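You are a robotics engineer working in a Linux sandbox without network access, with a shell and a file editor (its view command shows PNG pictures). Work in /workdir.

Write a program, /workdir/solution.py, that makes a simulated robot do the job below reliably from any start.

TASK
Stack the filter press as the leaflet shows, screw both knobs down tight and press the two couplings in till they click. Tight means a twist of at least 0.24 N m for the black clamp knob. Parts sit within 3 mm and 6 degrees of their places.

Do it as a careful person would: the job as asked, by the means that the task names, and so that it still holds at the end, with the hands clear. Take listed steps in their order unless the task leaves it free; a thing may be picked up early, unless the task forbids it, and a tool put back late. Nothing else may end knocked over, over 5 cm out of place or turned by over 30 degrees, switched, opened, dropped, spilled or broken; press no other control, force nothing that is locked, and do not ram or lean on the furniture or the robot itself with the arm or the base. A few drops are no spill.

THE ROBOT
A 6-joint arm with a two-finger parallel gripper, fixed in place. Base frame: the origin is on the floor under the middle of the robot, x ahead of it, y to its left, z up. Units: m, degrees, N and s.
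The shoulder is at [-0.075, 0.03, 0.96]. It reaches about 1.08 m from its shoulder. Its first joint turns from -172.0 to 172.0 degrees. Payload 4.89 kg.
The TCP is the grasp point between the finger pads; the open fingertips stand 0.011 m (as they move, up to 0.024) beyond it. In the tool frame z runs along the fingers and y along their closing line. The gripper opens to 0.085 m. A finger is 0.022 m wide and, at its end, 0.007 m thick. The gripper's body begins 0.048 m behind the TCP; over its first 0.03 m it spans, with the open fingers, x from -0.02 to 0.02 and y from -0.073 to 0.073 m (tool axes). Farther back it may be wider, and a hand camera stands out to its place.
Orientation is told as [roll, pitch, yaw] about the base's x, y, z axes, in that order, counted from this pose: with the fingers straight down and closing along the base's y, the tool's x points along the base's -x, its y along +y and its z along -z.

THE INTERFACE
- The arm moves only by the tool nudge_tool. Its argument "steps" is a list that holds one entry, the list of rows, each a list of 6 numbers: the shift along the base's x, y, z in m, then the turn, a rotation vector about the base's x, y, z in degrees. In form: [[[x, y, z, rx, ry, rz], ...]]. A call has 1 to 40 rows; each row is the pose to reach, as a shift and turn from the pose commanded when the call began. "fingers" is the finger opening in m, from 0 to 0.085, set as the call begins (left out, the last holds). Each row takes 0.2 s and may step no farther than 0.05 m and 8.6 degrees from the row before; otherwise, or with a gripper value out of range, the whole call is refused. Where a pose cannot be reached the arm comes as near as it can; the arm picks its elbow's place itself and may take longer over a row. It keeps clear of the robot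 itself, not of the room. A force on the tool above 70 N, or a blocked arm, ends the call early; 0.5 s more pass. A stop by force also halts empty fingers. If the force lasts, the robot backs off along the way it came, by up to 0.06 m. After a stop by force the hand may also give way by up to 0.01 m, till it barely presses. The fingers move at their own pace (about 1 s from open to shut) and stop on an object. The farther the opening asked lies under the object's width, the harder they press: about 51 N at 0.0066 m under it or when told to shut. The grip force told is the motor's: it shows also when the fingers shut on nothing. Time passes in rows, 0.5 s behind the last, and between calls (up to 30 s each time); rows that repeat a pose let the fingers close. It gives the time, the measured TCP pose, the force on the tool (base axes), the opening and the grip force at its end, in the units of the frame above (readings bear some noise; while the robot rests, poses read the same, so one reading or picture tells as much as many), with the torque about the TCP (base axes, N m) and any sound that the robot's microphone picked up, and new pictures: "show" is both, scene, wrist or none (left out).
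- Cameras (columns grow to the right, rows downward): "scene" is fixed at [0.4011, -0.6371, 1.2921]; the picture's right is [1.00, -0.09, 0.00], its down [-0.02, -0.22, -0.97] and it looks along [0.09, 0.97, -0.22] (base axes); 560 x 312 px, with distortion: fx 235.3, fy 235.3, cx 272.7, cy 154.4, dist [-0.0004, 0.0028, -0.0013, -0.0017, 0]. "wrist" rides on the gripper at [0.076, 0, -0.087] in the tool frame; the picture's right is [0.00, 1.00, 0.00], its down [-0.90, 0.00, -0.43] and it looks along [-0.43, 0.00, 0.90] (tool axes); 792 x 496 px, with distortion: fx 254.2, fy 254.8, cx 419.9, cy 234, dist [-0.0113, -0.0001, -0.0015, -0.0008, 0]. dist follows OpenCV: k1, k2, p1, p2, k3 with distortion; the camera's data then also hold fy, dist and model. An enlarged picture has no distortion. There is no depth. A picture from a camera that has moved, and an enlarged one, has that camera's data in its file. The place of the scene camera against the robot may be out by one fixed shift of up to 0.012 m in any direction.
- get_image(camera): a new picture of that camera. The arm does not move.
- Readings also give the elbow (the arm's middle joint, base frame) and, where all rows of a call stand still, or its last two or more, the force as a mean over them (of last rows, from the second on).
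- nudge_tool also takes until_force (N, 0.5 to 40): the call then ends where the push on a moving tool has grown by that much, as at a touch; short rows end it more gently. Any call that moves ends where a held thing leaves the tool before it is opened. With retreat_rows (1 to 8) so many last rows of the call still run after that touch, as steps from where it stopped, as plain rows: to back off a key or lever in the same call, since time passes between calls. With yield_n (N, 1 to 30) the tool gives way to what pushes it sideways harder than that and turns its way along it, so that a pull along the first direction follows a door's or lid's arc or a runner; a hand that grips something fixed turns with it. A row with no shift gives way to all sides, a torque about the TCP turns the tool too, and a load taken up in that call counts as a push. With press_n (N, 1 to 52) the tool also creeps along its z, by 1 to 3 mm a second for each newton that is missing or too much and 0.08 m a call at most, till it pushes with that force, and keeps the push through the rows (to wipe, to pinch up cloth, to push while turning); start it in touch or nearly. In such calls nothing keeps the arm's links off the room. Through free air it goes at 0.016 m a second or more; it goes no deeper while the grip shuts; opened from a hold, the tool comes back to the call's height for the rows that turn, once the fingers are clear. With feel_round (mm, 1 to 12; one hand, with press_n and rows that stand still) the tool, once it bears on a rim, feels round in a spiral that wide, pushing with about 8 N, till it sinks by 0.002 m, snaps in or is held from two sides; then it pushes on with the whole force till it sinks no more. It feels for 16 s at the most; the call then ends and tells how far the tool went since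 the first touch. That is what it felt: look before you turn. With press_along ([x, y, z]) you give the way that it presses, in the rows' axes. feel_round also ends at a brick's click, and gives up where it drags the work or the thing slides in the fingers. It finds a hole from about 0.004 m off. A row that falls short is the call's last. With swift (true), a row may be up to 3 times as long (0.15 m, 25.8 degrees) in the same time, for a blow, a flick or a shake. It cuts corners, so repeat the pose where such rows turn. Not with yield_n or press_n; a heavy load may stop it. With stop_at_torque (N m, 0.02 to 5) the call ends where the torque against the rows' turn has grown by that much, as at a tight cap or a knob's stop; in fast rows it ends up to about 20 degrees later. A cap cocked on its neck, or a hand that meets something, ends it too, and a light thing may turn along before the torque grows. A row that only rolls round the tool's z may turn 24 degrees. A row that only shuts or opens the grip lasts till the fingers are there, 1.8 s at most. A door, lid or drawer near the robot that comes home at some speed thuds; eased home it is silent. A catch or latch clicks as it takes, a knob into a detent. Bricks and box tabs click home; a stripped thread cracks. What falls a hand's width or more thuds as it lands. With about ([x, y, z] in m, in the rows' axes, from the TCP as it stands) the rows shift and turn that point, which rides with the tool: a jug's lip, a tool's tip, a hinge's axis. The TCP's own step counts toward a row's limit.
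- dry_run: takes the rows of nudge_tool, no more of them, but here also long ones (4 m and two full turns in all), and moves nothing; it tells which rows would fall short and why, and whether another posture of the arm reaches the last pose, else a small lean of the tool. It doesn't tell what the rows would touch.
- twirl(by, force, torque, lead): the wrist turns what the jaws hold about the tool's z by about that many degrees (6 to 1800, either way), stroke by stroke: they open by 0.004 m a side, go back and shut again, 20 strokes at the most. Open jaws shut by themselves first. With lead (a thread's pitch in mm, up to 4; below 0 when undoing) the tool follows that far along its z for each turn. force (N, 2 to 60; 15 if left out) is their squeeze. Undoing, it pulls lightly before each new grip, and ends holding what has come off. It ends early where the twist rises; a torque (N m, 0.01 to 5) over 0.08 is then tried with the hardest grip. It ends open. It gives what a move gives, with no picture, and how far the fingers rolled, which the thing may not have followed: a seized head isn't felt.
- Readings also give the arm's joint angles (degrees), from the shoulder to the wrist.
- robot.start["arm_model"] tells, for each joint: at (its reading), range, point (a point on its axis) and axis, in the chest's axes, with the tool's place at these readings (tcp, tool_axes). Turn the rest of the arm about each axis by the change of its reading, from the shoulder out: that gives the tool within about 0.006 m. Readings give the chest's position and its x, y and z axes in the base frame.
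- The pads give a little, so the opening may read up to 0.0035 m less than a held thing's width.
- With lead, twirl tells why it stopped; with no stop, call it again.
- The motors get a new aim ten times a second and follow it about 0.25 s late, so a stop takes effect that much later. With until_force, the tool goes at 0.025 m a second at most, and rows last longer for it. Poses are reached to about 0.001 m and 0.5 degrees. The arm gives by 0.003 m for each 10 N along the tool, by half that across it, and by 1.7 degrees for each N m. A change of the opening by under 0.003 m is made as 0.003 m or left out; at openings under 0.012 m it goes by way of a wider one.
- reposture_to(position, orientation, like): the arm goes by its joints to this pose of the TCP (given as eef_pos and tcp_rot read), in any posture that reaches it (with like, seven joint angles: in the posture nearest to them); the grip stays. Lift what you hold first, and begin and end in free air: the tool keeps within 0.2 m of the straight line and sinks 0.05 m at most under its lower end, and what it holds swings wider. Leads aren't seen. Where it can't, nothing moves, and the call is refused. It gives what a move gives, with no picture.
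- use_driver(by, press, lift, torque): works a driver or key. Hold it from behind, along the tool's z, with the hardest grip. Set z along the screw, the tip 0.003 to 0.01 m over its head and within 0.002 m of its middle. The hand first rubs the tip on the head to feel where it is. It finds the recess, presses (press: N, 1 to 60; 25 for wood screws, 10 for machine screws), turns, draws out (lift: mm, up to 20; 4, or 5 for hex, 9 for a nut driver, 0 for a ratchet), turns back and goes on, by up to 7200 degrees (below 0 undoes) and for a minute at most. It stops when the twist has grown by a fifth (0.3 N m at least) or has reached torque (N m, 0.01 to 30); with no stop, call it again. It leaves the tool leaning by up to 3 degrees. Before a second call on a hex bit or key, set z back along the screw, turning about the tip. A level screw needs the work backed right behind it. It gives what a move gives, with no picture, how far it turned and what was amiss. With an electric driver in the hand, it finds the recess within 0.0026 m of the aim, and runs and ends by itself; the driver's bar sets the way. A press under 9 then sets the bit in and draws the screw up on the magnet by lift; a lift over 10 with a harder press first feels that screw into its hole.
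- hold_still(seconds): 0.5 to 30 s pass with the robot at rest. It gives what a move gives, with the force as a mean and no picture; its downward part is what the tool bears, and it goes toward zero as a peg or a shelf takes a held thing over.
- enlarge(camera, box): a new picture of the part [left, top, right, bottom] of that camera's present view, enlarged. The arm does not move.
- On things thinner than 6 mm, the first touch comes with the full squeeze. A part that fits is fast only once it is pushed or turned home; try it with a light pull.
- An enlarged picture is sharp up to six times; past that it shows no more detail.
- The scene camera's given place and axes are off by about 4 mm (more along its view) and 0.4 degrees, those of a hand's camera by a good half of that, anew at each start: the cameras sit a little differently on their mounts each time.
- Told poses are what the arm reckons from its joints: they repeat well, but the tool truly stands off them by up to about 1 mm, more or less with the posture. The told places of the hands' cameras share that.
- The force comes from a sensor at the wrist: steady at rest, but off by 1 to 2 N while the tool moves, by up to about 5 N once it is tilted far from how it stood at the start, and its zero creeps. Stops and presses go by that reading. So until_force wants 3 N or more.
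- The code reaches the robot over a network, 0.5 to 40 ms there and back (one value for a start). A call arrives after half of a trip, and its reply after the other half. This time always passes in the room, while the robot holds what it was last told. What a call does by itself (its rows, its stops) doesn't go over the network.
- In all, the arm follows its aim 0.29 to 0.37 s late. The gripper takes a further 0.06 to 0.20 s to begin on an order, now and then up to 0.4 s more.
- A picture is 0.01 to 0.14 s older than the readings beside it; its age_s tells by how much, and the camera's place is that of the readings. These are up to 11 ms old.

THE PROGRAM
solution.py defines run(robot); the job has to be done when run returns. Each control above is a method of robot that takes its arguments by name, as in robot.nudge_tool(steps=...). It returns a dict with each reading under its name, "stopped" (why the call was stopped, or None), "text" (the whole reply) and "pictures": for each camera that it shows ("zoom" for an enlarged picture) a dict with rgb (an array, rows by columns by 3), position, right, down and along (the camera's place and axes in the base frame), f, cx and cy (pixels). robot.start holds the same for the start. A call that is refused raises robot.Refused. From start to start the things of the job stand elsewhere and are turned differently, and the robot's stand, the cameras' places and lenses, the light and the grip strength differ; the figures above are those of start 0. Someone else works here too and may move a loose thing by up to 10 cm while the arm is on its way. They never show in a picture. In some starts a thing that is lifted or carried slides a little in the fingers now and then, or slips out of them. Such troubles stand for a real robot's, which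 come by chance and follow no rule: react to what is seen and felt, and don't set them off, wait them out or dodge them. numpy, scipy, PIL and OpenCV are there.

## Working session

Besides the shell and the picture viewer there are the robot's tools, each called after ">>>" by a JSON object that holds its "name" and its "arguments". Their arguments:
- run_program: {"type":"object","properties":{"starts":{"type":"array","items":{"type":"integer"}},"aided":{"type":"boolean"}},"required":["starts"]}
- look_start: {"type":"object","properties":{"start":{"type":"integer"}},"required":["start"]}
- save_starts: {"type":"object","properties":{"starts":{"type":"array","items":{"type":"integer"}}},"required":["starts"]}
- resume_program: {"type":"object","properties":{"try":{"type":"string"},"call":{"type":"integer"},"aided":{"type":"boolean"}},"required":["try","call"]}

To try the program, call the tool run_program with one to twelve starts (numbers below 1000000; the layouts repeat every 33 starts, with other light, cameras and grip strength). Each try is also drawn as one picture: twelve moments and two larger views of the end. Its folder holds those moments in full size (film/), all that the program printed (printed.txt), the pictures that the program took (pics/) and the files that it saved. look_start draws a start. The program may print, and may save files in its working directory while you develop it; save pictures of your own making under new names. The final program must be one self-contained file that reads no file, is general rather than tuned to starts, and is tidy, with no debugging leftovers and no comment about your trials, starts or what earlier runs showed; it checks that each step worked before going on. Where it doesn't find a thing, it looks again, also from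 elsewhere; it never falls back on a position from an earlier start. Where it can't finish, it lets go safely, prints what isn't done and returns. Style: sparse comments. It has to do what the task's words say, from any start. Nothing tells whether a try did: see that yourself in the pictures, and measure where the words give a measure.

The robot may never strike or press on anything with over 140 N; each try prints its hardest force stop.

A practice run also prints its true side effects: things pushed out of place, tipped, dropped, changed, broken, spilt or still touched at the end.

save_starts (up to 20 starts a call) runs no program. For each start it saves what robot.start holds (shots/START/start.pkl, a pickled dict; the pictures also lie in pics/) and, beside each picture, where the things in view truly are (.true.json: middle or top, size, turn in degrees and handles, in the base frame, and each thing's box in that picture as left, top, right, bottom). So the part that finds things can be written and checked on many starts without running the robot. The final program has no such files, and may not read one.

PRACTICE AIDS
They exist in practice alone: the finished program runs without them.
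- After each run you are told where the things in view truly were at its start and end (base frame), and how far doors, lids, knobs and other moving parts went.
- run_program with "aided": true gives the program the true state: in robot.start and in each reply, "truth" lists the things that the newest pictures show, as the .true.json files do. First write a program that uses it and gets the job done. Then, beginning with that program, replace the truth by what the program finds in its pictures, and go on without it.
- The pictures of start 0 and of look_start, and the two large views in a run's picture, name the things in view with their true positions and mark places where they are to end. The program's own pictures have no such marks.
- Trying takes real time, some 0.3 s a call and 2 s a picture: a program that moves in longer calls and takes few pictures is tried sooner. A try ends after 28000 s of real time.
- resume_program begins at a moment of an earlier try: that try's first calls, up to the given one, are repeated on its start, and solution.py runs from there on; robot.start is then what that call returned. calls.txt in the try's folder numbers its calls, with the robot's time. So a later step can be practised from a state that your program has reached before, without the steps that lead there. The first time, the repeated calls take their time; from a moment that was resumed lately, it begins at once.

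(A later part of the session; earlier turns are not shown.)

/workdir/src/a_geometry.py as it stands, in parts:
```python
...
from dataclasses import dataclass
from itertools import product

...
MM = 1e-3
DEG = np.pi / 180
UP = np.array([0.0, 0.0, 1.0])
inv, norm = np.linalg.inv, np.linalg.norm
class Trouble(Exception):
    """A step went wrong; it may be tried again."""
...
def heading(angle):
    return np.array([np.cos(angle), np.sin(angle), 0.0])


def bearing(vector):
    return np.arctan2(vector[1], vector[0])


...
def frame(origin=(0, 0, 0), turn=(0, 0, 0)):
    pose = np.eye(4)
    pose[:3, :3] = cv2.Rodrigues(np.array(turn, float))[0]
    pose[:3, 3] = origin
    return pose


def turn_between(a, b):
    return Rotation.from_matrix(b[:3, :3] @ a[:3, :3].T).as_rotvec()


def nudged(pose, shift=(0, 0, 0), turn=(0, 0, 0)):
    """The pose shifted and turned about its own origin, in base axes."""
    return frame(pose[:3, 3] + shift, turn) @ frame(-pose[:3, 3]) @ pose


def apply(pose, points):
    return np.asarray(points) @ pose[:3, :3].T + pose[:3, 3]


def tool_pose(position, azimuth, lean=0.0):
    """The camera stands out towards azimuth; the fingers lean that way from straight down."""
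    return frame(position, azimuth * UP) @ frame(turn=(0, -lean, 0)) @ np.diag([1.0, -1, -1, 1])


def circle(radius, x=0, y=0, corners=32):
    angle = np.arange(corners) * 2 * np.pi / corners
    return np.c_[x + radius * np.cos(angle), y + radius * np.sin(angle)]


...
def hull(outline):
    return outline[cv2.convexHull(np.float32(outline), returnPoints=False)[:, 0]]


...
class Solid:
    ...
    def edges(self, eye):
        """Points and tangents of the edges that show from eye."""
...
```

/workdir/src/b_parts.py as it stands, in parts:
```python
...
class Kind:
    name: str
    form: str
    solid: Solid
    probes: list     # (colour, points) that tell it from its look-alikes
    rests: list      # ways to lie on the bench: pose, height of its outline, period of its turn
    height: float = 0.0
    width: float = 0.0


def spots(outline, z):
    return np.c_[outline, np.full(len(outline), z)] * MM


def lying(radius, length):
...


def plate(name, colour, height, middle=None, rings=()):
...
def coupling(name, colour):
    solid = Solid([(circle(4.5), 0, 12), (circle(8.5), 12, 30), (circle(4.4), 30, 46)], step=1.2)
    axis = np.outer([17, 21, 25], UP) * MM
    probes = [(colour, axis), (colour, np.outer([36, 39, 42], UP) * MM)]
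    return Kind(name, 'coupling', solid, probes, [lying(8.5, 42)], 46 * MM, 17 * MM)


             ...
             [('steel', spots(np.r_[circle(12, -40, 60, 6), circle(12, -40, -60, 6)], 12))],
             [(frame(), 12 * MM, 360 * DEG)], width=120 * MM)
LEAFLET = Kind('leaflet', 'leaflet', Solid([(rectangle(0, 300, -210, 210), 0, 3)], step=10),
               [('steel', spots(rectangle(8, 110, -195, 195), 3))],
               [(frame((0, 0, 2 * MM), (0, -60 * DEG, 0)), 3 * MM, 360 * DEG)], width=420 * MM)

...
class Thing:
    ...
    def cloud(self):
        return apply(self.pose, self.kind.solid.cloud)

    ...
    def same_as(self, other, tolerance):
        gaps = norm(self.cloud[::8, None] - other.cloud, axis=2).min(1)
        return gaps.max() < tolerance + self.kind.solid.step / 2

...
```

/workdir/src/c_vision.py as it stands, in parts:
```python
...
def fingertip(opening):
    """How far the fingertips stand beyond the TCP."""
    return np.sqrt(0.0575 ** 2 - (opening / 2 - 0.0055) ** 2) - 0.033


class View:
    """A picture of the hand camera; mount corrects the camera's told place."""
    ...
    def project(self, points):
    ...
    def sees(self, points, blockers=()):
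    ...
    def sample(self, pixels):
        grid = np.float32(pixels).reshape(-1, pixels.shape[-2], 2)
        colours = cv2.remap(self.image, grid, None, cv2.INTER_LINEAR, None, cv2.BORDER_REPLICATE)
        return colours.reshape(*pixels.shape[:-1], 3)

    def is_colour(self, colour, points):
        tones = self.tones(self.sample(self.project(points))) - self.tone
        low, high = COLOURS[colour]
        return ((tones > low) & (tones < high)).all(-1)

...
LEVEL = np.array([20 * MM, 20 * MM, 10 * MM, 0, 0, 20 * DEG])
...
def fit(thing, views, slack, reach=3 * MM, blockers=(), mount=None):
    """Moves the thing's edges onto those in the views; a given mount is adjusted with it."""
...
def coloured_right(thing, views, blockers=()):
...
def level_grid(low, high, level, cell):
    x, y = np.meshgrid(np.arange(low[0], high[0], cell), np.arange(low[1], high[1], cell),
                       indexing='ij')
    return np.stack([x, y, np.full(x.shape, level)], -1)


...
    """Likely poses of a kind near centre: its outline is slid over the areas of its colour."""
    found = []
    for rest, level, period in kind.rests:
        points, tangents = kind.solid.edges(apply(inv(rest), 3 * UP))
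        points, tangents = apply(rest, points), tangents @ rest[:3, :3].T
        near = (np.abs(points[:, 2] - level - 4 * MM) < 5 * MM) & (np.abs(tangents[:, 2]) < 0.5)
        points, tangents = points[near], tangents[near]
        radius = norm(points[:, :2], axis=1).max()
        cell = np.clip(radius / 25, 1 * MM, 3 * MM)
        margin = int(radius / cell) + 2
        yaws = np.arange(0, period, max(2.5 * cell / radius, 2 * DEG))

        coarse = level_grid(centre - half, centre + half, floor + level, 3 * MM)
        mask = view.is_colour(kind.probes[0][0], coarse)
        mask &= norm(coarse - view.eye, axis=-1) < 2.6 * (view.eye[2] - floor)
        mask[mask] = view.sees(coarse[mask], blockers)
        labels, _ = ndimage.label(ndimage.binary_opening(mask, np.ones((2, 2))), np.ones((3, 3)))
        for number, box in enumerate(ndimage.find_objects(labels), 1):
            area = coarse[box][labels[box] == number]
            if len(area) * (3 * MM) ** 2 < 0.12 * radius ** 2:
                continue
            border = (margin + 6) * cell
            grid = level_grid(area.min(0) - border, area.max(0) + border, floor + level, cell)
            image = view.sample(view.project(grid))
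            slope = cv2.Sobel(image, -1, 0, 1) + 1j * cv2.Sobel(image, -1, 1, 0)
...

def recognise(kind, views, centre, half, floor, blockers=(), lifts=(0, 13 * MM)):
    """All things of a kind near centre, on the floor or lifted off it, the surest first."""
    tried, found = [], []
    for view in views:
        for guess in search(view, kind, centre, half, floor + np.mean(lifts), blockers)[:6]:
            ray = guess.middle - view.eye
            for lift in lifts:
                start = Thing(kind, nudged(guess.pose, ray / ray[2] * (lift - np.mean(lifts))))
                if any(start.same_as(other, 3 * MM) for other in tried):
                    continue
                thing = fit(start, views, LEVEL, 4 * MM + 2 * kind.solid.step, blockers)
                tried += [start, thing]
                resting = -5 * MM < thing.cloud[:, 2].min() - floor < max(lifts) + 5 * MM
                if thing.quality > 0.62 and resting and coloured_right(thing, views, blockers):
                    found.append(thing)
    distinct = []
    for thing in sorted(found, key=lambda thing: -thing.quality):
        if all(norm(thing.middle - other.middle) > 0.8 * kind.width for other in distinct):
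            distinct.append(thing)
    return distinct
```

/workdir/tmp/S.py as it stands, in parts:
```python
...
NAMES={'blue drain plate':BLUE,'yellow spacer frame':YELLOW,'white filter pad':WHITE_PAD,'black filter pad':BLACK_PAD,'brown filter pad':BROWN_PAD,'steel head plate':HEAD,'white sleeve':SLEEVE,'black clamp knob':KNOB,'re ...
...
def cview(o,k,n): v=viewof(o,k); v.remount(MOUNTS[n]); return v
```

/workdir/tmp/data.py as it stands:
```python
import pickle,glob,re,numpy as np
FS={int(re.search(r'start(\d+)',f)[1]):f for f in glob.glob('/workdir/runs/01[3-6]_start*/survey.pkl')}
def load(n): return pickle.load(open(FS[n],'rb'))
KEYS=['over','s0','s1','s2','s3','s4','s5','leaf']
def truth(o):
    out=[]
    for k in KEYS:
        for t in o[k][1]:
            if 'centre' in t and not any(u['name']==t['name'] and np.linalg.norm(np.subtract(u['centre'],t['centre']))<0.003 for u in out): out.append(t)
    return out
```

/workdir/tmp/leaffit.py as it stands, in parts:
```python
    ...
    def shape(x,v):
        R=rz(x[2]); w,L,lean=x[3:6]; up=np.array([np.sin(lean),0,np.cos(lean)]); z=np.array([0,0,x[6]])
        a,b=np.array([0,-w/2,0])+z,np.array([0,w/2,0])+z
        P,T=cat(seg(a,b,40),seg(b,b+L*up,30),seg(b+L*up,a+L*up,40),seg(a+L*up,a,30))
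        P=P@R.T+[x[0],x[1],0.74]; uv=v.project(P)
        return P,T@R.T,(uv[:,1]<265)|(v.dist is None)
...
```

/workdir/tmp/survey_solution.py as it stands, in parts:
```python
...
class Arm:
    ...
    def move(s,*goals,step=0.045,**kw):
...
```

View /workdir/tmp/m.png

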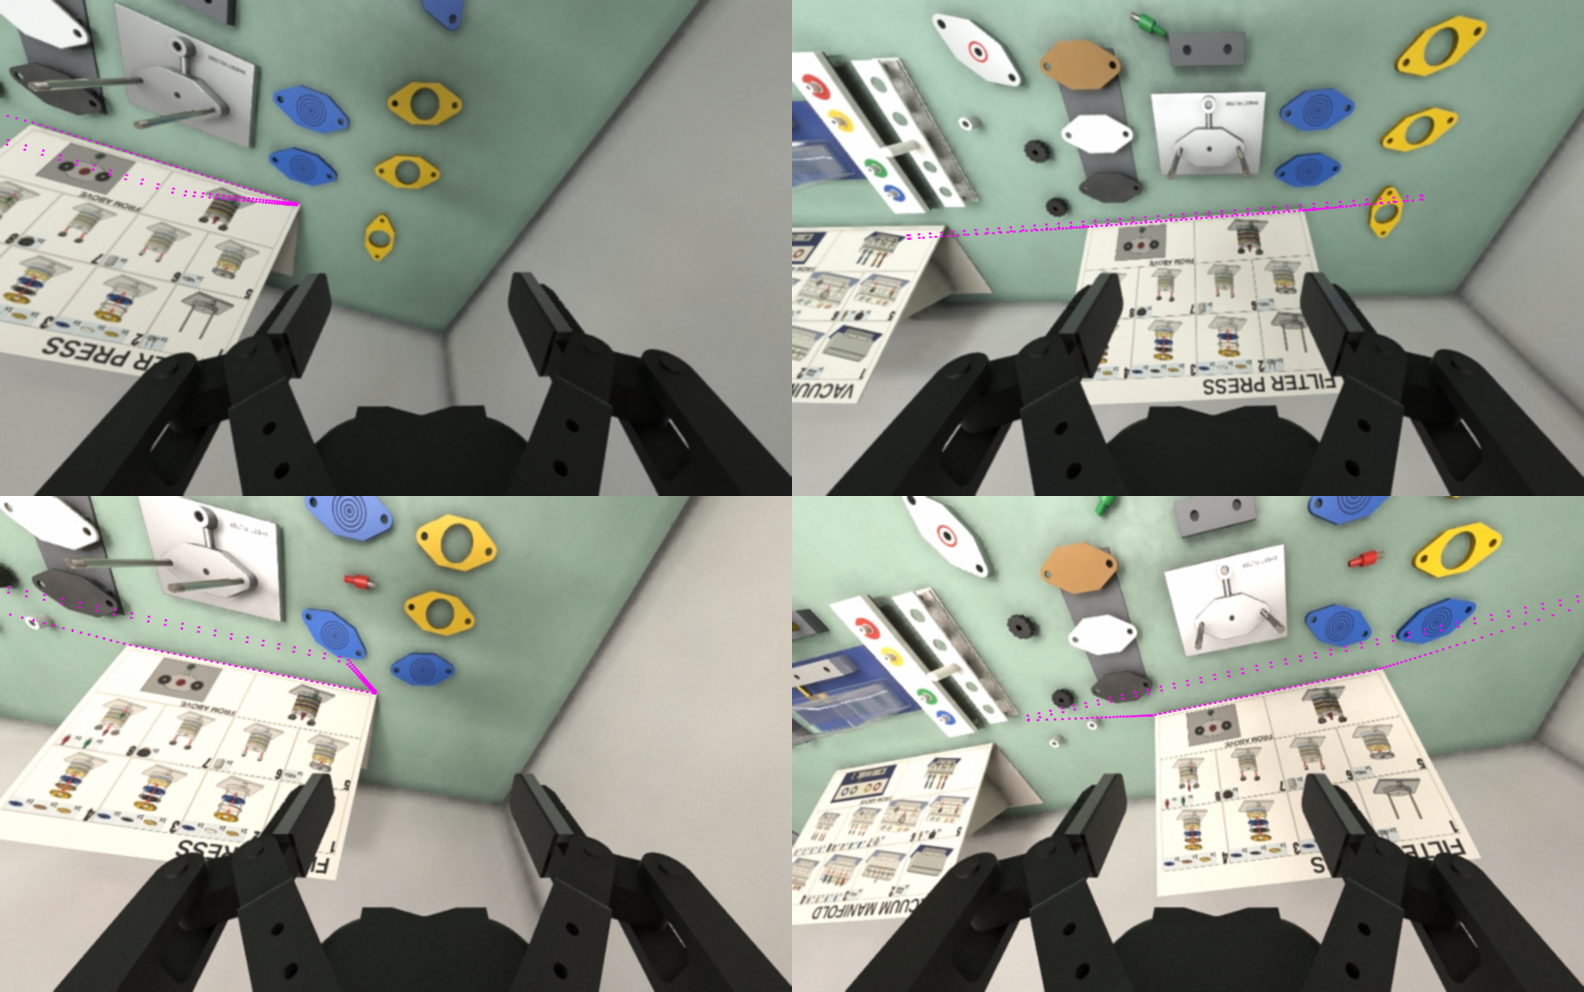

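```bash
cd /workdir; python3 - <<'EOF'
p='src/b_parts.py'; s=open(p).read()
s=s.replace("""def lying(radius, length):
    return frame((-length / 2 * MM, 0, radius * MM), (0, 90 * DEG, 0)), radius * MM, 360 * DEG
""","""def lying(radius, length):
    pose = frame((-length / 2 * MM, 0, radius * MM), (0, 90 * DEG, 0))
    return [(frame(turn=yaw * UP) @ pose, radius * MM, 180 * DEG) for yaw in (0, np.pi)]
""").replace("[lying(8.5, 42)]","lying(8.5, 42)")
s=s.replace("12 * MM, 360 * DEG)], width=120","12 * MM, 180 * DEG)], width=120").replace("3 * MM, 360 * DEG)], width=420","3 * MM, 120 * DEG)], width=420")
s=s.replace("pose, height of its outline, period of its turn","pose, height of its outline, range of its turn")
open(p,'w').write(s)
p='src/c_vision.py'; s=open(p).read()
a=s.index('def search('); b=s.index('def recognise(')
s=s[:a]+'''def patches(view, kind, centre, half, level, blockers):
    """The areas near centre that have the kind's colour and are not too broad for it."""
    grid = level_grid(centre - half, centre + half, level, 3 * MM)
    mask = np.uint8(view.is_colour(kind.probes[0][0], grid))
    broad = np.ones((int(2.2 * kind.width / (3 * MM)) | 1,) * 2)
    mask = ndimage.binary_opening(cv2.morphologyEx(mask, cv2.MORPH_TOPHAT, broad), np.ones((2, 2)))
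    mask &= norm(grid - view.eye, axis=-1) < 2.6 * (view.eye[2] - level)
    mask[mask] = view.sees(grid[mask], blockers)
    labels, _ = ndimage.label(mask, np.ones((3, 3)))
    areas = [grid[box][labels[box] == i + 1] for i, box in enumerate(ndimage.find_objects(labels))]
    return [area for area in areas if len(area) * (3 * MM) ** 2 > 0.1 * kind.width ** 2]


def edge_field(view, grid):
    """The direction of edges as a doubled angle, so that their sign does not count."""
    image = view.sample(view.project(grid))
    field = ((cv2.Sobel(image, -1, 0, 1) + 1j * cv2.Sobel(image, -1, 1, 0)) ** 2).sum(-1)
    field *= view.sees(grid) / (np.abs(field) + 60 ** 2)
    return cv2.GaussianBlur(np.float32(np.dstack([field.real, field.imag])), (0, 0), 0.8)


def search(view, kind, centre, half, floor, blockers=()):
    """Likely poses of a kind near centre: its outline is slid over the areas of its colour."""
    found = []
    for rest, level, span in kind.rests:
        points, tangents = kind.solid.edges(apply(inv(rest), 3 * UP))
        points, tangents = apply(rest, points), tangents @ rest[:3, :3].T
        near = (np.abs(points[:, 2] - level - 4 * MM) < 5 * MM) & (np.abs(tangents[:, 2]) < 0.5)
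        radius = norm(points[near, :2], axis=1).max()
        cell = np.clip(radius / 22, 1 * MM, 3.5 * MM)
        margin = int(radius / cell) + 2
        yaws = bearing(centre) + np.arange(-span / 2, span / 2, 2.4 * cell / radius)
        templates = np.zeros((len(yaws), 2 * margin + 1, 2 * margin + 1, 2), np.float32)
        for template, yaw in zip(templates, yaws):
            at = np.round(apply(frame(turn=yaw * UP), points[near])[:, :2] / cell).astype(int)
            twice = 2 * (bearing(tangents[near].T) + yaw)
            np.add.at(template, tuple(at.T + margin), -np.c_[np.cos(twice), np.sin(twice)] / len(at))
        for area in patches(view, kind, centre, half, floor + level, blockers):
            border = (margin + 6) * cell
            grid = level_grid(area.min(0) - border, area.max(0) + border, floor + level, cell)
            field = edge_field(view, grid)
            scores = [cv2.matchTemplate(field, template, cv2.TM_CCORR) for template in templates]
            best, turn = np.max(scores, 0), np.argmax(scores, 0)
            peaks = (best == ndimage.maximum_filter(best, max(5, margin // 2))) & (best > 0.14)
            for i, j in np.argwhere(peaks):
                place = grid[i + margin, j + margin] - level * UP
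                found.append(Thing(kind, frame(place, yaws[turn[i, j]] * UP) @ rest, best[i, j]))
    found.sort(key=lambda thing: -thing.quality)
    return list(islice((thing for thing in found if coloured_right(thing, [view], blockers)), 6))


'''+s[b:]
s=s.replace("floor + np.mean(lifts), blockers)[:6]:","floor + np.mean(lifts), blockers):")
open(p,'w').write(s)
p='src/a_geometry.py'; s=open(p).read()
s=s.replace("from itertools import product","from itertools import islice, product")
open(p,'w').write(s)
p='src/b_parts.py'; s=open(p).read()
s=s.replace("""        gaps = norm(self.cloud[::8, None] - other.cloud, axis=2).min(1)
""","""        if norm(self.middle - other.middle) > tolerance:
            return False
        gaps = norm(self.cloud[::8, None] - other.cloud, axis=2).min(1)
""")
open(p,'w').write(s)
EOF
export OMP_NUM_THREADS=1; (python3 tmp/t3.py $(seq 1 16) > tmp/o1 2>&1 & python3 tmp/t3.py $(seq 17 32) > tmp/o2 2>&1; wait); cat tmp/o1 tmp/o2 | cut -c1-330
```

```text
1 press [0.72] z0.7397 leaf [[0.96, 0.16, -0.01], [0.7, 0.5, -0.09]] (0.68, 'green coupling') (1.7, 'red coupling') t 3.3 1.2 21.5
2 press [0.78] z0.7408 leaf [[1.0, 0.16, -0.05]] (0.76, 'black pad') (0.9, 'sleeve') t 2.5 1.5 18.5
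3 press [0.77] z0.7402 leaf [[0.98, 0.15, 0.01]] (0.73, 'black pad') (1.6, 'knob') t 3.3 1.1 22.2
4 press [0.78] z0.7398 leaf [[0.99, 0.14, -0.03], [0.89, 0.46, -0.17]] (0.74, 'black pad') (2.6, 'sleeve') t 2.8 1.1 22.8
5 press [0.79] z0.7404 leaf [[0.97, 0.14, 0.01]] (0.7, 'green coupling') (1.2, 'black pad') t 2.8 1.1 21.4
6 press [0.76] z0.7399 leaf [[0.98, 0.16, 0.01]] (0.71, 'red coupling') (1.0, 'red coupling') t 3.0 1.0 22.0
7 press [0.78] z0.7408 leaf [[0.99, 0.16, -0.04]] (0.77, 'black pad') (2.1, 'head plate') t 2.2 1.5 18.0
8 press [0.79] z0.7405 leaf [[1.0, 0.14, -0.06]] (0.7, 'green coupling') (1.6, 'red coupling') t 3.4 1.0 20.9
9 press [0.76] z0.7401 leaf [[1.0, 0.16, 0.02], [0.69, 0.5, -0.15]] (0.71, 'black pad') (1.1, 'sleeve') t 2.3 1.0 19.7  FP sleeve q0.65 [-0.279 -0.194  0.025]
10 press [0.68] z0.7389 leaf [[0.92, 0.15, -0.03]] (0.64, 'black pad') (3.4, 'red coupling') t 2.3 1.2 21.0
11 press [0.76] z0.7406 leaf [] (0.69, 'green coupling') (1.4, 'white pad') t 3.1 1.2 24.6
12 press [0.75] z0.7400 leaf [[1.0, 0.15, -0.02]] (0.74, 'black pad') (1.4, 'head plate') t 3.9 1.5 20.8
13 press [0.73] z0.7400 leaf [[0.97, 0.16, -0.04], [0.88, 0.48, -0.16]] (0.74, 'black pad') (2.2, 'red coupling') t 3.2 1.4 22.3
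14 press [0.76] z0.7397 leaf [[0.96, 0.13, -0.04]] (0.74, 'black pad') (1.6, 'knob') t 3.1 1.2 20.2
15 press [0.77] z0.7403 leaf [[0.98, 0.16, 0.04]] (0.75, 'red coupling') (1.6, 'sleeve') t 2.5 1.3 19.3
16 press [0.8] z0.7400 leaf [[1.0, 0.15, 0.04]] (0.75, 'black pad') (1.7, 'sleeve') t 3.1 1.3 21.4
17 press [0.78] z0.7394 leaf [[1.0, 0.15, 0.0]] (0.7, 'red coupling') (2.4, 'green coupling') t 3.0 1.6 21.5
18 press [0.76] z0.7407 leaf [[0.98, 0.16, 0.02]] (0.74, 'green coupling') (1.0, 'red coupling') t 3.1 1.4 18.9
19 press [0.66] z0.7395 leaf [[0.98, 0.15, -0.02]] (0.64, 'black pad') (2.0, 'knob') t 2.2 1.2 20.5
20 press [0.78] z0.7400 leaf [[0.97, 0.16, -0.05]] (0.72, 'green coupling') (1.6, 'red coupling') t 2.1 1.0 21.5
21 press [0.77] z0.7392 leaf [[0.93, 0.14, 0.01]] (0.7, 'green coupling') (2.4, 'head plate') t 2.7 0.9 20.6
22 press [0.7] z0.7403 leaf [[0.99, 0.14, -0.01], [0.77, 0.61, -0.01]] (0.68, 'black pad') (1.9, 'black pad') t 3.1 1.5 21.5
23 press [0.8] z0.7407 leaf [[1.0, 0.14, 0.01]] (0.79, 'green coupling') (2.0, 'sleeve') t 3.3 1.4 20.3
24 press [0.77] z0.7406 leaf [[0.99, 0.13, 0.05]] (0.75, 'black pad') (1.0, 'knob') t 2.5 1.2 20.0
25 press [0.8] z0.7402 leaf [[0.99, 0.14, 0.03]] (0.76, 'green coupling') (2.0, 'red coupling') t 2.9 1.0 20.6  FP sleeve q0.63 [-0.283 -0.031  0.025]
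26 press [0.82] z0.7403 leaf [[0.97, 0.16, -0.02]] (0.78, 'black pad') (1.2, 'sleeve') t 2.6 0.8 21.1  FP sleeve q0.68 [-0.292 -0.025  0.012]  FP sleeve q0.63 [ 0.064 -0.455  0.02 ]
27 press [0.79] z0.7400 leaf [[1.0, 0.15, 0.02]] (0.73, 'black pad') (1.2, 'head plate') t 3.2 1.1 21.1
28 press [0.79] z0.7403 leaf [[0.98, 0.13, -0.01]] (0.74, 'black pad') (0.8, 'knob') t 3.9 1.6 21.3
29 press [0.66] z0.7387 leaf [[0.97, 0.13, 0.0], [0.7, 0.59, 0.04]] (0.65, 'black pad') (3.6, 'knob') t 3.7 1.4 22.8
30 press [0.77] z0.7395 leaf [[1.0, 0.13, 0.01], [0.62, 0.59, -0.05]] (0.72, 'red coupling') (1.8, 'sleeve') t 3.3 1.5 19.5  FP sleeve q0.66 [-0.245 -0.148  0.008]  FP sleeve q0.62 [ 0.22  -0.357  0.022]
31 press [0.73] z0.7400 leaf [[0.97, 0.15, 0.02], [0.83, 0.49, -0.15]] (0.65, 'black pad') (1.3, 'knob') t 2.3 1.1 21.4
32 press [0.78] z0.7397 leaf [[0.99, 0.13, -0.0]] (0.76, 'black pad') (2.1, 'knob') t 3.8 1.6 20.8
```

```bash
cd /workdir; python3 - <<'EOF'
p='src/c_vision.py'; s=open(p).read()
s=s[:s.index('def recognise(')]+'''def recognise(kind, count, views, centre, half, floor, blockers=(), lifts=(0, 13 * MM)):
    """Up to count things of a kind near centre, on the floor or lifted off it."""
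    guesses = [(guess, view.eye) for view in views
               for guess in search(view, kind, centre, half, floor + np.mean(lifts), blockers)]
    tried, found = [], []
    for guess, eye in sorted(guesses, key=lambda pair: -pair[0].quality):
        ray = guess.middle - eye
        for lift in lifts:
            start = Thing(kind, nudged(guess.pose, ray / ray[2] * (lift - np.mean(lifts))))
            if any(start.same_as(other, 3 * MM) for other in tried):
                continue
            thing = fit(start, views, LEVEL, 4 * MM + 2 * kind.solid.step, blockers)
            tried += [start, thing]
            resting = -5 * MM < thing.cloud[:, 2].min() - floor < max(lifts) + 5 * MM
            if thing.quality > 0.55 and resting and coloured_right(thing, views, blockers):
                rivals = [old for old in found if norm(old.middle - thing.middle) < 0.9 * kind.width]
                if all(old.quality < thing.quality for old in rivals):
                    found = [old for old in found if old not in rivals] + [thing]
        if sum(thing.quality > 0.82 for thing in found) >= count:
            break
    return sorted(found, key=lambda thing: -thing.quality)[:count]


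'''
s=s.replace("cv2.morphologyEx(mask, cv2.MORPH_TOPHAT, broad), np.ones((2, 2)))","mask, np.ones((2, 2)))").replace("""    mask = ndimage.binary_opening(mask""","""    mask = cv2.morphologyEx(mask, cv2.MORPH_TOPHAT, broad, borderValue=0)
    mask = ndimage.binary_opening(mask""")
open(p,'w').write(s)
EOF
cat > src/d_arm.py <<'EOF'
# ---------------------------------------------------------------- the arm

def box_skin(low, high, step):
    axes = [np.linspace(a, b, int(np.ceil(abs(b - a) / step)) + 1) for a, b in zip(low, high)]
    points = np.stack(np.meshgrid(*axes, indexing='ij'), -1).reshape(-1, 3)
    return points[((points == low) | (points == high)).any(1)]


@lru_cache(maxsize=None)
def hand_cloud(opening):
    """Points on the hand in tool axes; opening in whole mm."""
    side, tip = opening / 2, fingertip(opening * MM) / MM
    half = np.r_[box_skin((-11, side, tip - 7), (11, side + 7.5, tip), 4),
                 box_skin((-11, side, tip - 40), (11, side + 14, tip - 7), 5),
                 box_skin((-20, side, -60), (20, side + 33, tip - 40), 7),
                 box_skin((-21, 0, -102), (21, 64 + opening / 7, -50), 7)]
    barrel = [spots(circle(41, corners=36), z) / MM for z in range(-210, -99, 10)]
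    camera = box_skin((38, -18, -125), (103, 18, -78), 7)
    counterweight = box_skin((-57, -22, -122), (-28, 22, -81), 7)
    return np.vstack([half, half * [1, -1, 1], camera, counterweight, *barrel]) * MM


BOWL = np.vstack([spots(circle(50 * np.sin(a), corners=n), -50 * np.cos(a))
                  for a, n in ((0, 1), (0.45, 6), (0.9, 12), (1.45, 16))])


class Arm:
    LOW = np.array([-165, -11, 9, -60, 15, -172]) * DEG
    HIGH = np.array([165, 108, 158, 265, 165, 172]) * DEG

    def __init__(self, robot):
        model = robot.start['arm_model']
        point, axis = np.array(model['point']), np.array(model['axis'])
        self.robot, self.reply, self.mount = robot, robot.start, frame()
        self.hub = np.array(robot.start['chest position']) + point[0]
        self.upper = norm(np.cross(point[3] - point[1], axis[1]))
        self.fore = norm(np.cross(point[4] - point[3], axis[1]))
        self.side = (point[5] - point[0]) @ axis[1]
        self.wrist = abs((point[6] - point[5]) @ axis[5])
        self.hand = (model['tcp'] - point[5]) @ axis[6]
        self.aim = self.pose

    @property
    def pose(self):
        turn = Rotation.from_euler('xyz', self.reply['tcp_rot'], degrees=True).as_rotvec()
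        return frame(self.reply['eef_pos'], turn) @ np.diag([-1.0, 1, -1, 1])

    @property
    def opening(self):
        return self.reply['opening']

    @property
    def force(self):
        return np.array(self.reply['ft_force'])

    def joints(self, pose):
        x, y, z, position = pose[:3].T
        w = position - self.hand * z - self.hub
        swing = bearing(w) - np.arcsin(min(1, self.side / norm(w[:2])))
        out, across = heading(swing), heading(swing + np.pi / 2)
        link = np.cross(z, across)
        link /= norm(link) + 1e-12
        v = w - self.wrist * link
        bend = ((v @ out) ** 2 + v[2] ** 2 - self.upper ** 2 - self.fore ** 2)
        elbow = np.arccos(np.clip(bend / (2 * self.upper * self.fore), -1, 1))
        shoulder = np.arctan2(v @ out, v[2]) - np.arctan2(self.fore * np.sin(elbow),
                                                          self.upper + self.fore * np.cos(elbow))
        return np.array([swing, shoulder, elbow, shoulder + elbow + np.arctan2(link[2], link @ out),
                         np.arccos(z @ across), np.arctan2(link @ y, -link @ x)])

    def reaches(self, pose):
        joints = self.joints(pose)
        return (joints > self.LOW).all() and (joints < self.HIGH).all()

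    def links(self, joints):
        """The tool's pose and points along the forearm and wrist."""
        out, across = heading(joints[0]), heading(joints[0] + np.pi / 2)
        pitches = np.cumsum([joints[1], joints[2], np.pi / 2 - joints[3]])
        upper, fore, link = (np.sin(a) * out + np.cos(a) * UP for a in pitches)
        z = np.cos(joints[4]) * across + np.sin(joints[4]) * np.cross(across, link)
        x = frame(turn=joints[5] * z)[:3, :3] @ -link
        first = self.hub + self.upper * upper + self.fore * fore
        second = first + self.side * across
        third = second + self.wrist * link
        pose = np.eye(4)
        pose[:3] = np.c_[x, np.cross(z, x), z, third + self.hand * z]
        spans = [(first - 0.25 * fore, first, 14), (first - 0.02 * across, second, 9),
                 (second - 0.02 * link, third, 7), (third - 0.02 * z, third + 0.04 * z, 4)]
        return pose, np.vstack([np.linspace(*span) for span in spans])

    def body(self, pose, opening):
        bones = self.links(self.joints(pose))[1]
        return np.r_[apply(pose, hand_cloud(round(opening / MM))),
                     (bones[:, None] + BOWL).reshape(-1, 3)]

    def sweep(self, start, goal, step=0.03):
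        """The poses passed when every joint turns evenly."""
        a, b = self.joints(start), self.joints(goal)
        count = int(norm(goal[:3, 3] - start[:3, 3]) / step + np.abs(b - a).max() / (12 * DEG)) + 1
        while True:
            poses = [self.links(q)[0] for q in np.linspace(a, b, count + 1)]
            worst = max(max(norm(q[:3, 3] - p[:3, 3]) / step, norm(turn_between(p, q)) / (7.5 * DEG))
                        for p, q in zip(poses, poses[1:]))
            if worst <= 1:
                return poses[1:]
            count = int(count * worst) + 1

    def send(self, poses, **options):
        """Moves through the poses; tells whether a touch that was asked for ended the move."""
        poses = list(poses) + poses[-1:]
        while poses:
            turns = [turn_between(self.aim, pose) / DEG for pose in poses[:40]]
            count = next((i for i, turn in enumerate(turns) if norm(turn) > 160), len(turns))
            rows = [[*(pose[:3, 3] - self.aim[:3, 3]).tolist(), *turn.tolist()]
                    for pose, turn in zip(poses[:count], turns)]
            self.reply = self.robot.nudge_tool(steps=[rows], **options)
            self.aim, poses = poses[count - 1], poses[count:]
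            stopped = self.reply['stopped']
            short = 'out of reach' in self.reply['text']
            if stopped or short or 'press_n' in options:
                self.aim = self.pose
            if stopped and 'as much as was asked' in stopped:
                return True
            if stopped or short:
                raise Trouble(stopped or 'a pose was out of reach')
        return False

    def line(self, goal, step=0.03, **options):
        shift, turn = goal[:3, 3] - self.aim[:3, 3], turn_between(self.aim, goal)
        count = int(max(norm(shift) / step, norm(turn) / (7.5 * DEG))) + 1
        parts = np.arange(1, count + 1) / count
        return self.send([nudged(self.aim, t * shift, t * turn) for t in parts], **options)

    def rise(self, height, step=0.03, **options):
        return self.line(nudged(self.aim, height * UP), step, **options)

    def steer(self, goal, step=0.03, **options):
        """Goes to goal, making up for how far the tool stands off its aim."""
        pose = self.pose
        aim = nudged(self.aim, goal[:3, 3] - pose[:3, 3], turn_between(pose, goal))
        return self.line(aim, step, **options)

    def fingers(self, opening):
        self.send([self.aim] * 3, fingers=float(opening))

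    def look(self):
        picture = self.robot.get_image(camera='wrist')['pictures']['wrist']
        return View(picture, self.pose, self.opening, self.mount)

    def zoom(self, view, points):
        """An enlarged picture of these points, or the view itself if that gains little."""
        pixels = np.clip(view.project(points), 0, view.size)
        scale = max(1 / 5.5, 1.15 * (np.ptp(pixels, axis=0) / view.size).max())
        if scale > 0.8:
            return view
        middle, size = (pixels.min(0) + pixels.max(0)) / 2, scale * view.size
        corner = np.clip(middle - size / 2, 0, view.size - size)
        box = np.round(np.r_[corner, corner + size]).astype(int).tolist()
        picture = self.robot.enlarge(camera='wrist', box=box)['pictures']['zoom']
        return View(picture, self.pose, self.opening, self.mount)


EOF
cat > src/e_plan.py <<'EOF'
# ---------------------------------------------------------------- room to move

class Ground:
    """A height map of all that stands on the bench and is not a known thing."""
    CELL = 2 * MM

    def __init__(self, views, things, centre, floor, hub):
        self.low, self.floor = centre[:2] - 0.7, floor
        coarse = level_grid(self.low + 2 * MM, self.low + 1.4, floor, 3 * self.CELL)
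        heights = np.full(coarse.shape[:2], 0.45, np.float32)
        for height in np.arange(0, 0.16, 0.012):
            for view in views:
                open_ = heights > height
                points = coarse[open_] + height * UP
                if len(points):
                    free = view.sees(points) & view.is_colour('bench', points[:, None])[:, 0]
                    heights[open_] = np.where(free, height, heights[open_])
        heights = np.minimum(heights, np.maximum(0.02, 2 * norm((coarse - hub)[..., :2], axis=-1) - 0.9))
        self.heights = np.kron(cv2.medianBlur(np.float32(heights), 3), np.ones((3, 3), np.float32))
        for thing in things:
            cloud = thing.cloud
            margin = 14 * MM + min(cloud[:, 2].max() - floor, 20 * MM)
            near = np.zeros(self.heights.shape, np.uint8)
            self.fill(near, cloud, 1)
            near = cv2.dilate(near, self.disc(margin)) > 0
            under = max(0, cloud[:, 2].min() - floor - 6 * MM)
            self.heights[near] = np.minimum(self.heights[near], under)

    def cells(self, points):
        cells = np.round((points[..., :2] - self.low) / self.CELL).astype(int)
        return tuple(np.clip(cells, 0, len(self.heights) - 1).T)

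    def disc(self, radius):
        return cv2.getStructuringElement(cv2.MORPH_ELLIPSE, (2 * round(radius / self.CELL) + 1,) * 2)

    def fill(self, image, points, value):
        corners = hull(16 * (points[:, 1::-1] - self.low[::-1]) / self.CELL)
        cv2.fillConvexPoly(image, np.int32(np.round(corners)), value, shift=4)


class Room:
    """The ground with known things on it, widened by several margins."""
    MARGINS = (14 * MM, 8 * MM, 4 * MM, 2 * MM)

    def __init__(self, ground, things):
        self.ground, self.heights = ground, ground.heights.copy()
        for thing in things:
            axis = thing.pose[:3, 2]
            for corners, bottom, top in thing.kind.solid.prisms:
                points = apply(thing.pose, np.r_[spots(corners / MM, bottom / MM),
                                                 spots(corners / MM, top / MM)])
                inside = np.zeros(self.heights.shape, np.uint8)
                ground.fill(inside, points, 1)
                cells = np.nonzero(inside)
                height = np.full(len(cells[0]), points[:, 2].max())
                if axis[2] > 0.2:
                    offsets = np.c_[cells] * ground.CELL + ground.low - points[-1, :2]
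                    height = np.minimum(height, points[-1, 2] - offsets @ axis[:2] / axis[2])
                self.heights[cells] = np.maximum(self.heights[cells], height - ground.floor)
        self.layers = [ground.floor - 3 * MM
                       + cv2.dilate(self.heights + (self.heights > 0) * np.float32(3 * MM + margin / 2),
                                    ground.disc(margin)) for margin in self.MARGINS]

    def clearance(self, points):
        cells = self.ground.cells(points)
        return next((margin for margin, layer in zip(self.MARGINS, self.layers)
                     if (points[:, 2] > layer[cells]).all()), 0.0)

    def open_places(self, radius):
        free = cv2.distanceTransform(np.uint8(self.heights < 3 * MM), cv2.DIST_L2, 5)
        cells = np.argwhere(free[::12, ::12] * self.ground.CELL > radius) * 12
        return np.c_[cells * self.ground.CELL + self.ground.low, np.full(len(cells), self.ground.floor)]


def lifted(arm, pose, level):
    """The way from a pose up to a level: straight up as far as that goes, then drawing in."""
    way = [pose]
    while way[0][2, 3] < level - 1 * MM:
        higher = nudged(way[0], min(0.02, level - way[0][2, 3]) * UP)
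        if not arm.reaches(higher):
            break
        way[0] = higher
    outward = heading(bearing(pose[:3, 3] - arm.hub))
    outward *= np.sign(0.7 - norm((pose[:3, 3] - arm.hub)[:2]))
    for shift in np.arange(0.02, 0.2, 0.02) if way[0][2, 3] < level - 1 * MM else ():
        drawn_in = nudged(pose, (level - pose[2, 3]) * UP + shift * outward)
        if arm.reaches(drawn_in):
            return way + [drawn_in]
    return way


def plan_route(arm, room, start, goal, opening, load):
    """The lowest clear way across, from straight above start to straight above goal."""
    lowest = max(start[2, 3], goal[2, 3])
    levels = np.r_[lowest, np.arange(lowest + 0.03, room.ground.floor + 0.42, 0.03)]
    for margin, level in product((14 * MM, 8 * MM, 2 * MM), levels):
        stations = lifted(arm, start, level) + lifted(arm, goal, level)[::-1]
        legs = (arm.sweep(a, b, 0.008) for a, b in zip(stations, stations[1:]))
        if all(room.clearance(np.r_[arm.body(pose, opening), apply(pose, load)]) >= margin
               for leg in legs for pose in leg):
            return stations
    raise Trouble('there is no clear way for the arm')


# ---------------------------------------------------------------- grasps

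@dataclass
class Grasp:
    pose: np.ndarray
    width: float
    opening: float
    direct: bool     # the part can go into the press as it is then held
    cost: float


def holds(thing):
    """Ways to take a thing: point, azimuth, width, height over its underside, direct lean, cost."""
    kind, middle = thing.kind, thing.middle
    if abs(thing.pose[2, 2]) < 0.5:
        axis = bearing(thing.pose[:3, 2])
        body = apply(thing.pose, 0.54 * kind.height * UP)
        yield body, axis + np.pi, kind.width, 1.5 * MM, 45 * DEG, 0
        yield middle, axis, kind.width, 1.5 * MM, None, 0
        for side in (-90 * DEG, 90 * DEG):
            yield middle, axis + side, kind.height, 1.5 * MM, None, 4
    elif kind.form == 'plate':
        depth = 1.5 * MM if kind.height > 5 * MM else -1 * MM
        for axis in bearing(thing.pose[:3, 0]) + np.array([0, np.pi]):
            yield middle, axis, kind.width, depth, 0.0, 0
            for side in (-1, 1):
                yield middle, axis + side * 31.2 * DEG, 68.6 * MM, depth, None, 2.5
                if kind is YELLOW:
                    end = middle + 38 * MM * heading(axis)
                    yield end, axis + side * 90 * DEG, 36 * MM, depth, None, 5
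    else:
        step = 30 * DEG if kind is KNOB else 15 * DEG
        for azimuth in bearing(thing.pose[:3, 0]) + np.arange(15 * DEG, 374 * DEG, step):
            yield middle, azimuth, kind.width, 8 * MM, 0.0, 0


def plan_grasp(arm, room, thing, direct_only=False):
    """The best grasp that the arm reaches without touching anything else, or None."""
    underside, options = thing.cloud[:, 2].min(), []
    for point, azimuth, width, height, direct_lean, cost in holds(thing):
        tip = fingertip(width)
        for lean in np.array([0, 8, -8, 16, -16, 24, -24, 31, 38, 45, 52]) * DEG:
            direct = direct_lean is not None and abs(lean - direct_lean) < DEG
            back = tip - 11 * MM * min(1, abs(np.tan(lean)))
            position = point - back * np.sin(lean) * heading(azimuth)
            position[2] = underside + height + tip * np.cos(lean) + 11 * MM * abs(np.sin(lean))
            pose = tool_pose(position, azimuth, lean)
            if (direct or not direct_only) and arm.reaches(pose) and arm.reaches(nudged(pose, 0.05 * UP)):
                _, _, elbow, _, _, roll = arm.joints(pose)
                strain = abs(lean) / (15 * DEG) + abs(roll) / 8 + max(0, 25 * DEG - elbow) * 5
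                for gap, squeeze in ((16 * MM, 0), (8 * MM, 2)):
                    options.append(Grasp(pose, width, min(width + gap, 0.085), direct,
                                         cost + squeeze + strain + 12 * (not direct)))
    best = None
    for grasp in sorted(options, key=lambda grasp: grasp.cost):
        if best and best.cost <= grasp.cost:
            break
        clearance = room.clearance(arm.body(grasp.pose, grasp.opening))
        if clearance:
            grasp.cost += 0.03 / clearance - 2
            if best is None or grasp.cost < best.cost:
                best = grasp
    return best


def plan_rest(arm, room, kind, grip, opening, near):
    """Where to set a held part down so that it can be taken again directly."""
    rest = kind.rests[0][0]
    options = []
    for place in room.open_places(norm(apply(rest, kind.solid.cloud)[:, :2], axis=1).max() + 0.035):
        radius = norm((place - arm.hub)[:2])
        if 0.48 < radius < 0.86:
            options.append((norm(place - near[:3, 3]) + 2 * max(0, radius - 0.78), *place))
    for _, *place in sorted(options)[:120]:
        poses = [frame(place, yaw * UP) @ rest for yaw in np.arange(0, 360, 20) * DEG]
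        for pose in sorted(poses, key=lambda pose: norm(turn_between(near, pose @ inv(grip)))):
            tool = pose @ inv(grip)
            if (arm.reaches(tool) and arm.reaches(nudged(tool, 0.05 * UP))
                    and abs(arm.joints(tool)[5]) < 165 * DEG
                    and room.clearance(arm.body(nudged(tool, 2 * MM * UP), opening)) >= 14 * MM):
                again = plan_grasp(arm, room, Thing(kind, pose), direct_only=True)
                if again and again.cost < 4:
                    return pose
    raise Trouble(f'there is no free place for the {kind.name}')


EOF
sed -i 's/^from itertools import islice, product/from functools import lru_cache\nfrom itertools import islice, product/' src/a_geometry.py
cat > tmp/t6.py <<'EOF'
import sys,os; sys.path.insert(0,'tmp')
from S import *
class R: pass
def scene(n):
    o=load(n); r=R(); r.start=o['start']; arm=Arm(r); vs=[cview(o,k,n) for k in ['s0','s1','s2','s3','s4','s5']]
    f=f'tmp/scene{n}.pkl'
    if not os.path.exists(f):
        T=[t for t in truth(o) if t['name'] in NAMES]
        p=recognise(PRESS,1,vs,np.mean([t['centre'] for t in T],0),0.2,0.74,lifts=(0,))[0]
        L=recognise(LEAFLET,1,vs,apply(p.pose,[0.2,0,0]),0.3,0.74,[p],lifts=(0,))[0]
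        th=[p,L]+[t for kind in dict.fromkeys(RECIPE) for t in recognise(kind,RECIPE.count(kind),vs,p.middle,0.55,0.74,[p,L])]
        pickle.dump([(t.kind.name,t.pose,t.quality) for t in th],open(f,'wb'))
    K={k.name:k for k in RECIPE+[PRESS,LEAFLET]}
    return arm,vs,[Thing(K[a],b,c) for a,b,c in pickle.load(open(f,'rb'))]
def seats(p):
    z=PLATEN_TOP*MM; out=[]
    for k in STACK: out.append(Thing(k,p.pose@frame((0,0,z),(0,0,np.pi/2)))); z+=k.height
    out+=[Thing(SLEEVE,p.pose@frame((0,s*0.045,z))) for s in(1,-1)]+[Thing(KNOB,p.pose@frame((0,s*0.045,z+0.022))) for s in(1,-1)]
    return out+[Thing(GREEN,p.pose@frame((-0.06,0,0.02))),Thing(RED,p.pose@frame((0,0,z-0.012)))]
if __name__=='__main__':
  for n in map(int,sys.argv[1:]):
    t0=time.time(); arm,vs,th=scene(n); p,L,*parts=th; t1=time.time()
    g=Ground(vs,[p]+parts,p.middle,0.74,arm.hub); S=seats(p); line=''; t2=time.time()
    if n<4: cv2.imwrite(f'tmp/h{n}.png',cv2.applyColorMap(np.uint8(np.clip(np.sqrt(Room(g,th).heights/0.3),0,1)*255),cv2.COLORMAP_TURBO)[::-1,::-1])
    over=tool_pose(p.middle+0.19*UP,bearing(p.pose[:,0])+np.pi/2)
    for i,kind in enumerate(RECIPE):
        opts=[]
        for t in parts:
            if t.kind is kind:
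                room=Room(g,[p,L]+S[:i]+[u for u in parts if u is not t]); gr=plan_grasp(arm,room,t)
                if gr: opts.append((gr.cost,t,gr,room))
        if not opts: line+=f' [NO {kind.name}]'; parts.remove([t for t in parts if t.kind is kind][0]); continue
        _,t,gr,room=min(opts,key=lambda o:o[0]); parts.remove(t); hover=nudged(gr.pose,0.04*UP)
        try:
            plan_route(arm,room,over,hover,gr.opening,np.zeros((0,3)))
            cl=room.clearance(arm.body(gr.pose,gr.opening))
            if not gr.direct or cl<0.005: line+=f" {kind.name.split()[0]}({np.degrees(np.arccos(-gr.pose[2,2]))*np.sign(gr.pose[2,0]):.0f},w{gr.width*1e3:.0f},c{cl*1e3:.0f}"+(')' if gr.direct else '')
            if not gr.direct:
                grip=inv(gr.pose)@t.pose; q=plan_rest(arm,room,kind,grip,gr.opening,hover)
                st=plan_route(arm,room,hover,nudged(q@inv(grip),0.04*UP),gr.width,apply(grip,kind.solid.cloud)); line+=f",d{norm(q[:3,3]-t.pose[:3,3])*100:.0f},z{max(s[2,3] for s in st)*100-74:.0f})"
        except Trouble as e: line+=f' [{kind.name}: {e}]'
    print(n,len(th),'%.2f'%min(t.quality for t in th),line,'t %.0f %.0f %.0f'%(t1-t0,t2-t1,time.time()-t2),flush=True)
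EOF
export OMP_NUM_THREADS=1; (python3 tmp/t6.py 1 2 11 > tmp/o1 2>&1 & python3 tmp/t6.py 3 14 > tmp/o2 2>&1; wait); cat tmp/o1 tmp/o2 | cut -c1-330
```

```text
Traceback (most recent call last):
  File "/workdir/tmp/t6.py", line 23, in <module>
    g=Ground(vs,[p]+parts,p.middle,0.74,arm.hub); S=seats(p); line=''; t2=time.time()
  File "SRC", line 659, in __init__
  File "SRC", line 320, in is_colour
  File "SRC", line 316, in sample
cv2.error: OpenCV(4.12.0) /io/opencv/modules/imgproc/src/imgwarp.cpp:1713: error: (-215:Assertion failed) dst.cols < SHRT_MAX && dst.rows < SHRT_MAX && src.cols < SHRT_MAX && src.rows < SHRT_MAX in function 'remap'

Traceback (most recent call last):
  File "/workdir/tmp/t6.py", line 23, in <module>
    g=Ground(vs,[p]+parts,p.middle,0.74,arm.hub); S=seats(p); line=''; t2=time.time()
  File "SRC", line 659, in __init__
  File "SRC", line 320, in is_colour
  File "SRC", line 316, in sample
cv2.error: OpenCV(4.12.0) /io/opencv/modules/imgproc/src/imgwarp.cpp:1713: error: (-215:Assertion failed) dst.cols < SHRT_MAX && dst.rows < SHRT_MAX && src.cols < SHRT_MAX && src.rows < SHRT_MAX in function 'remap'
```

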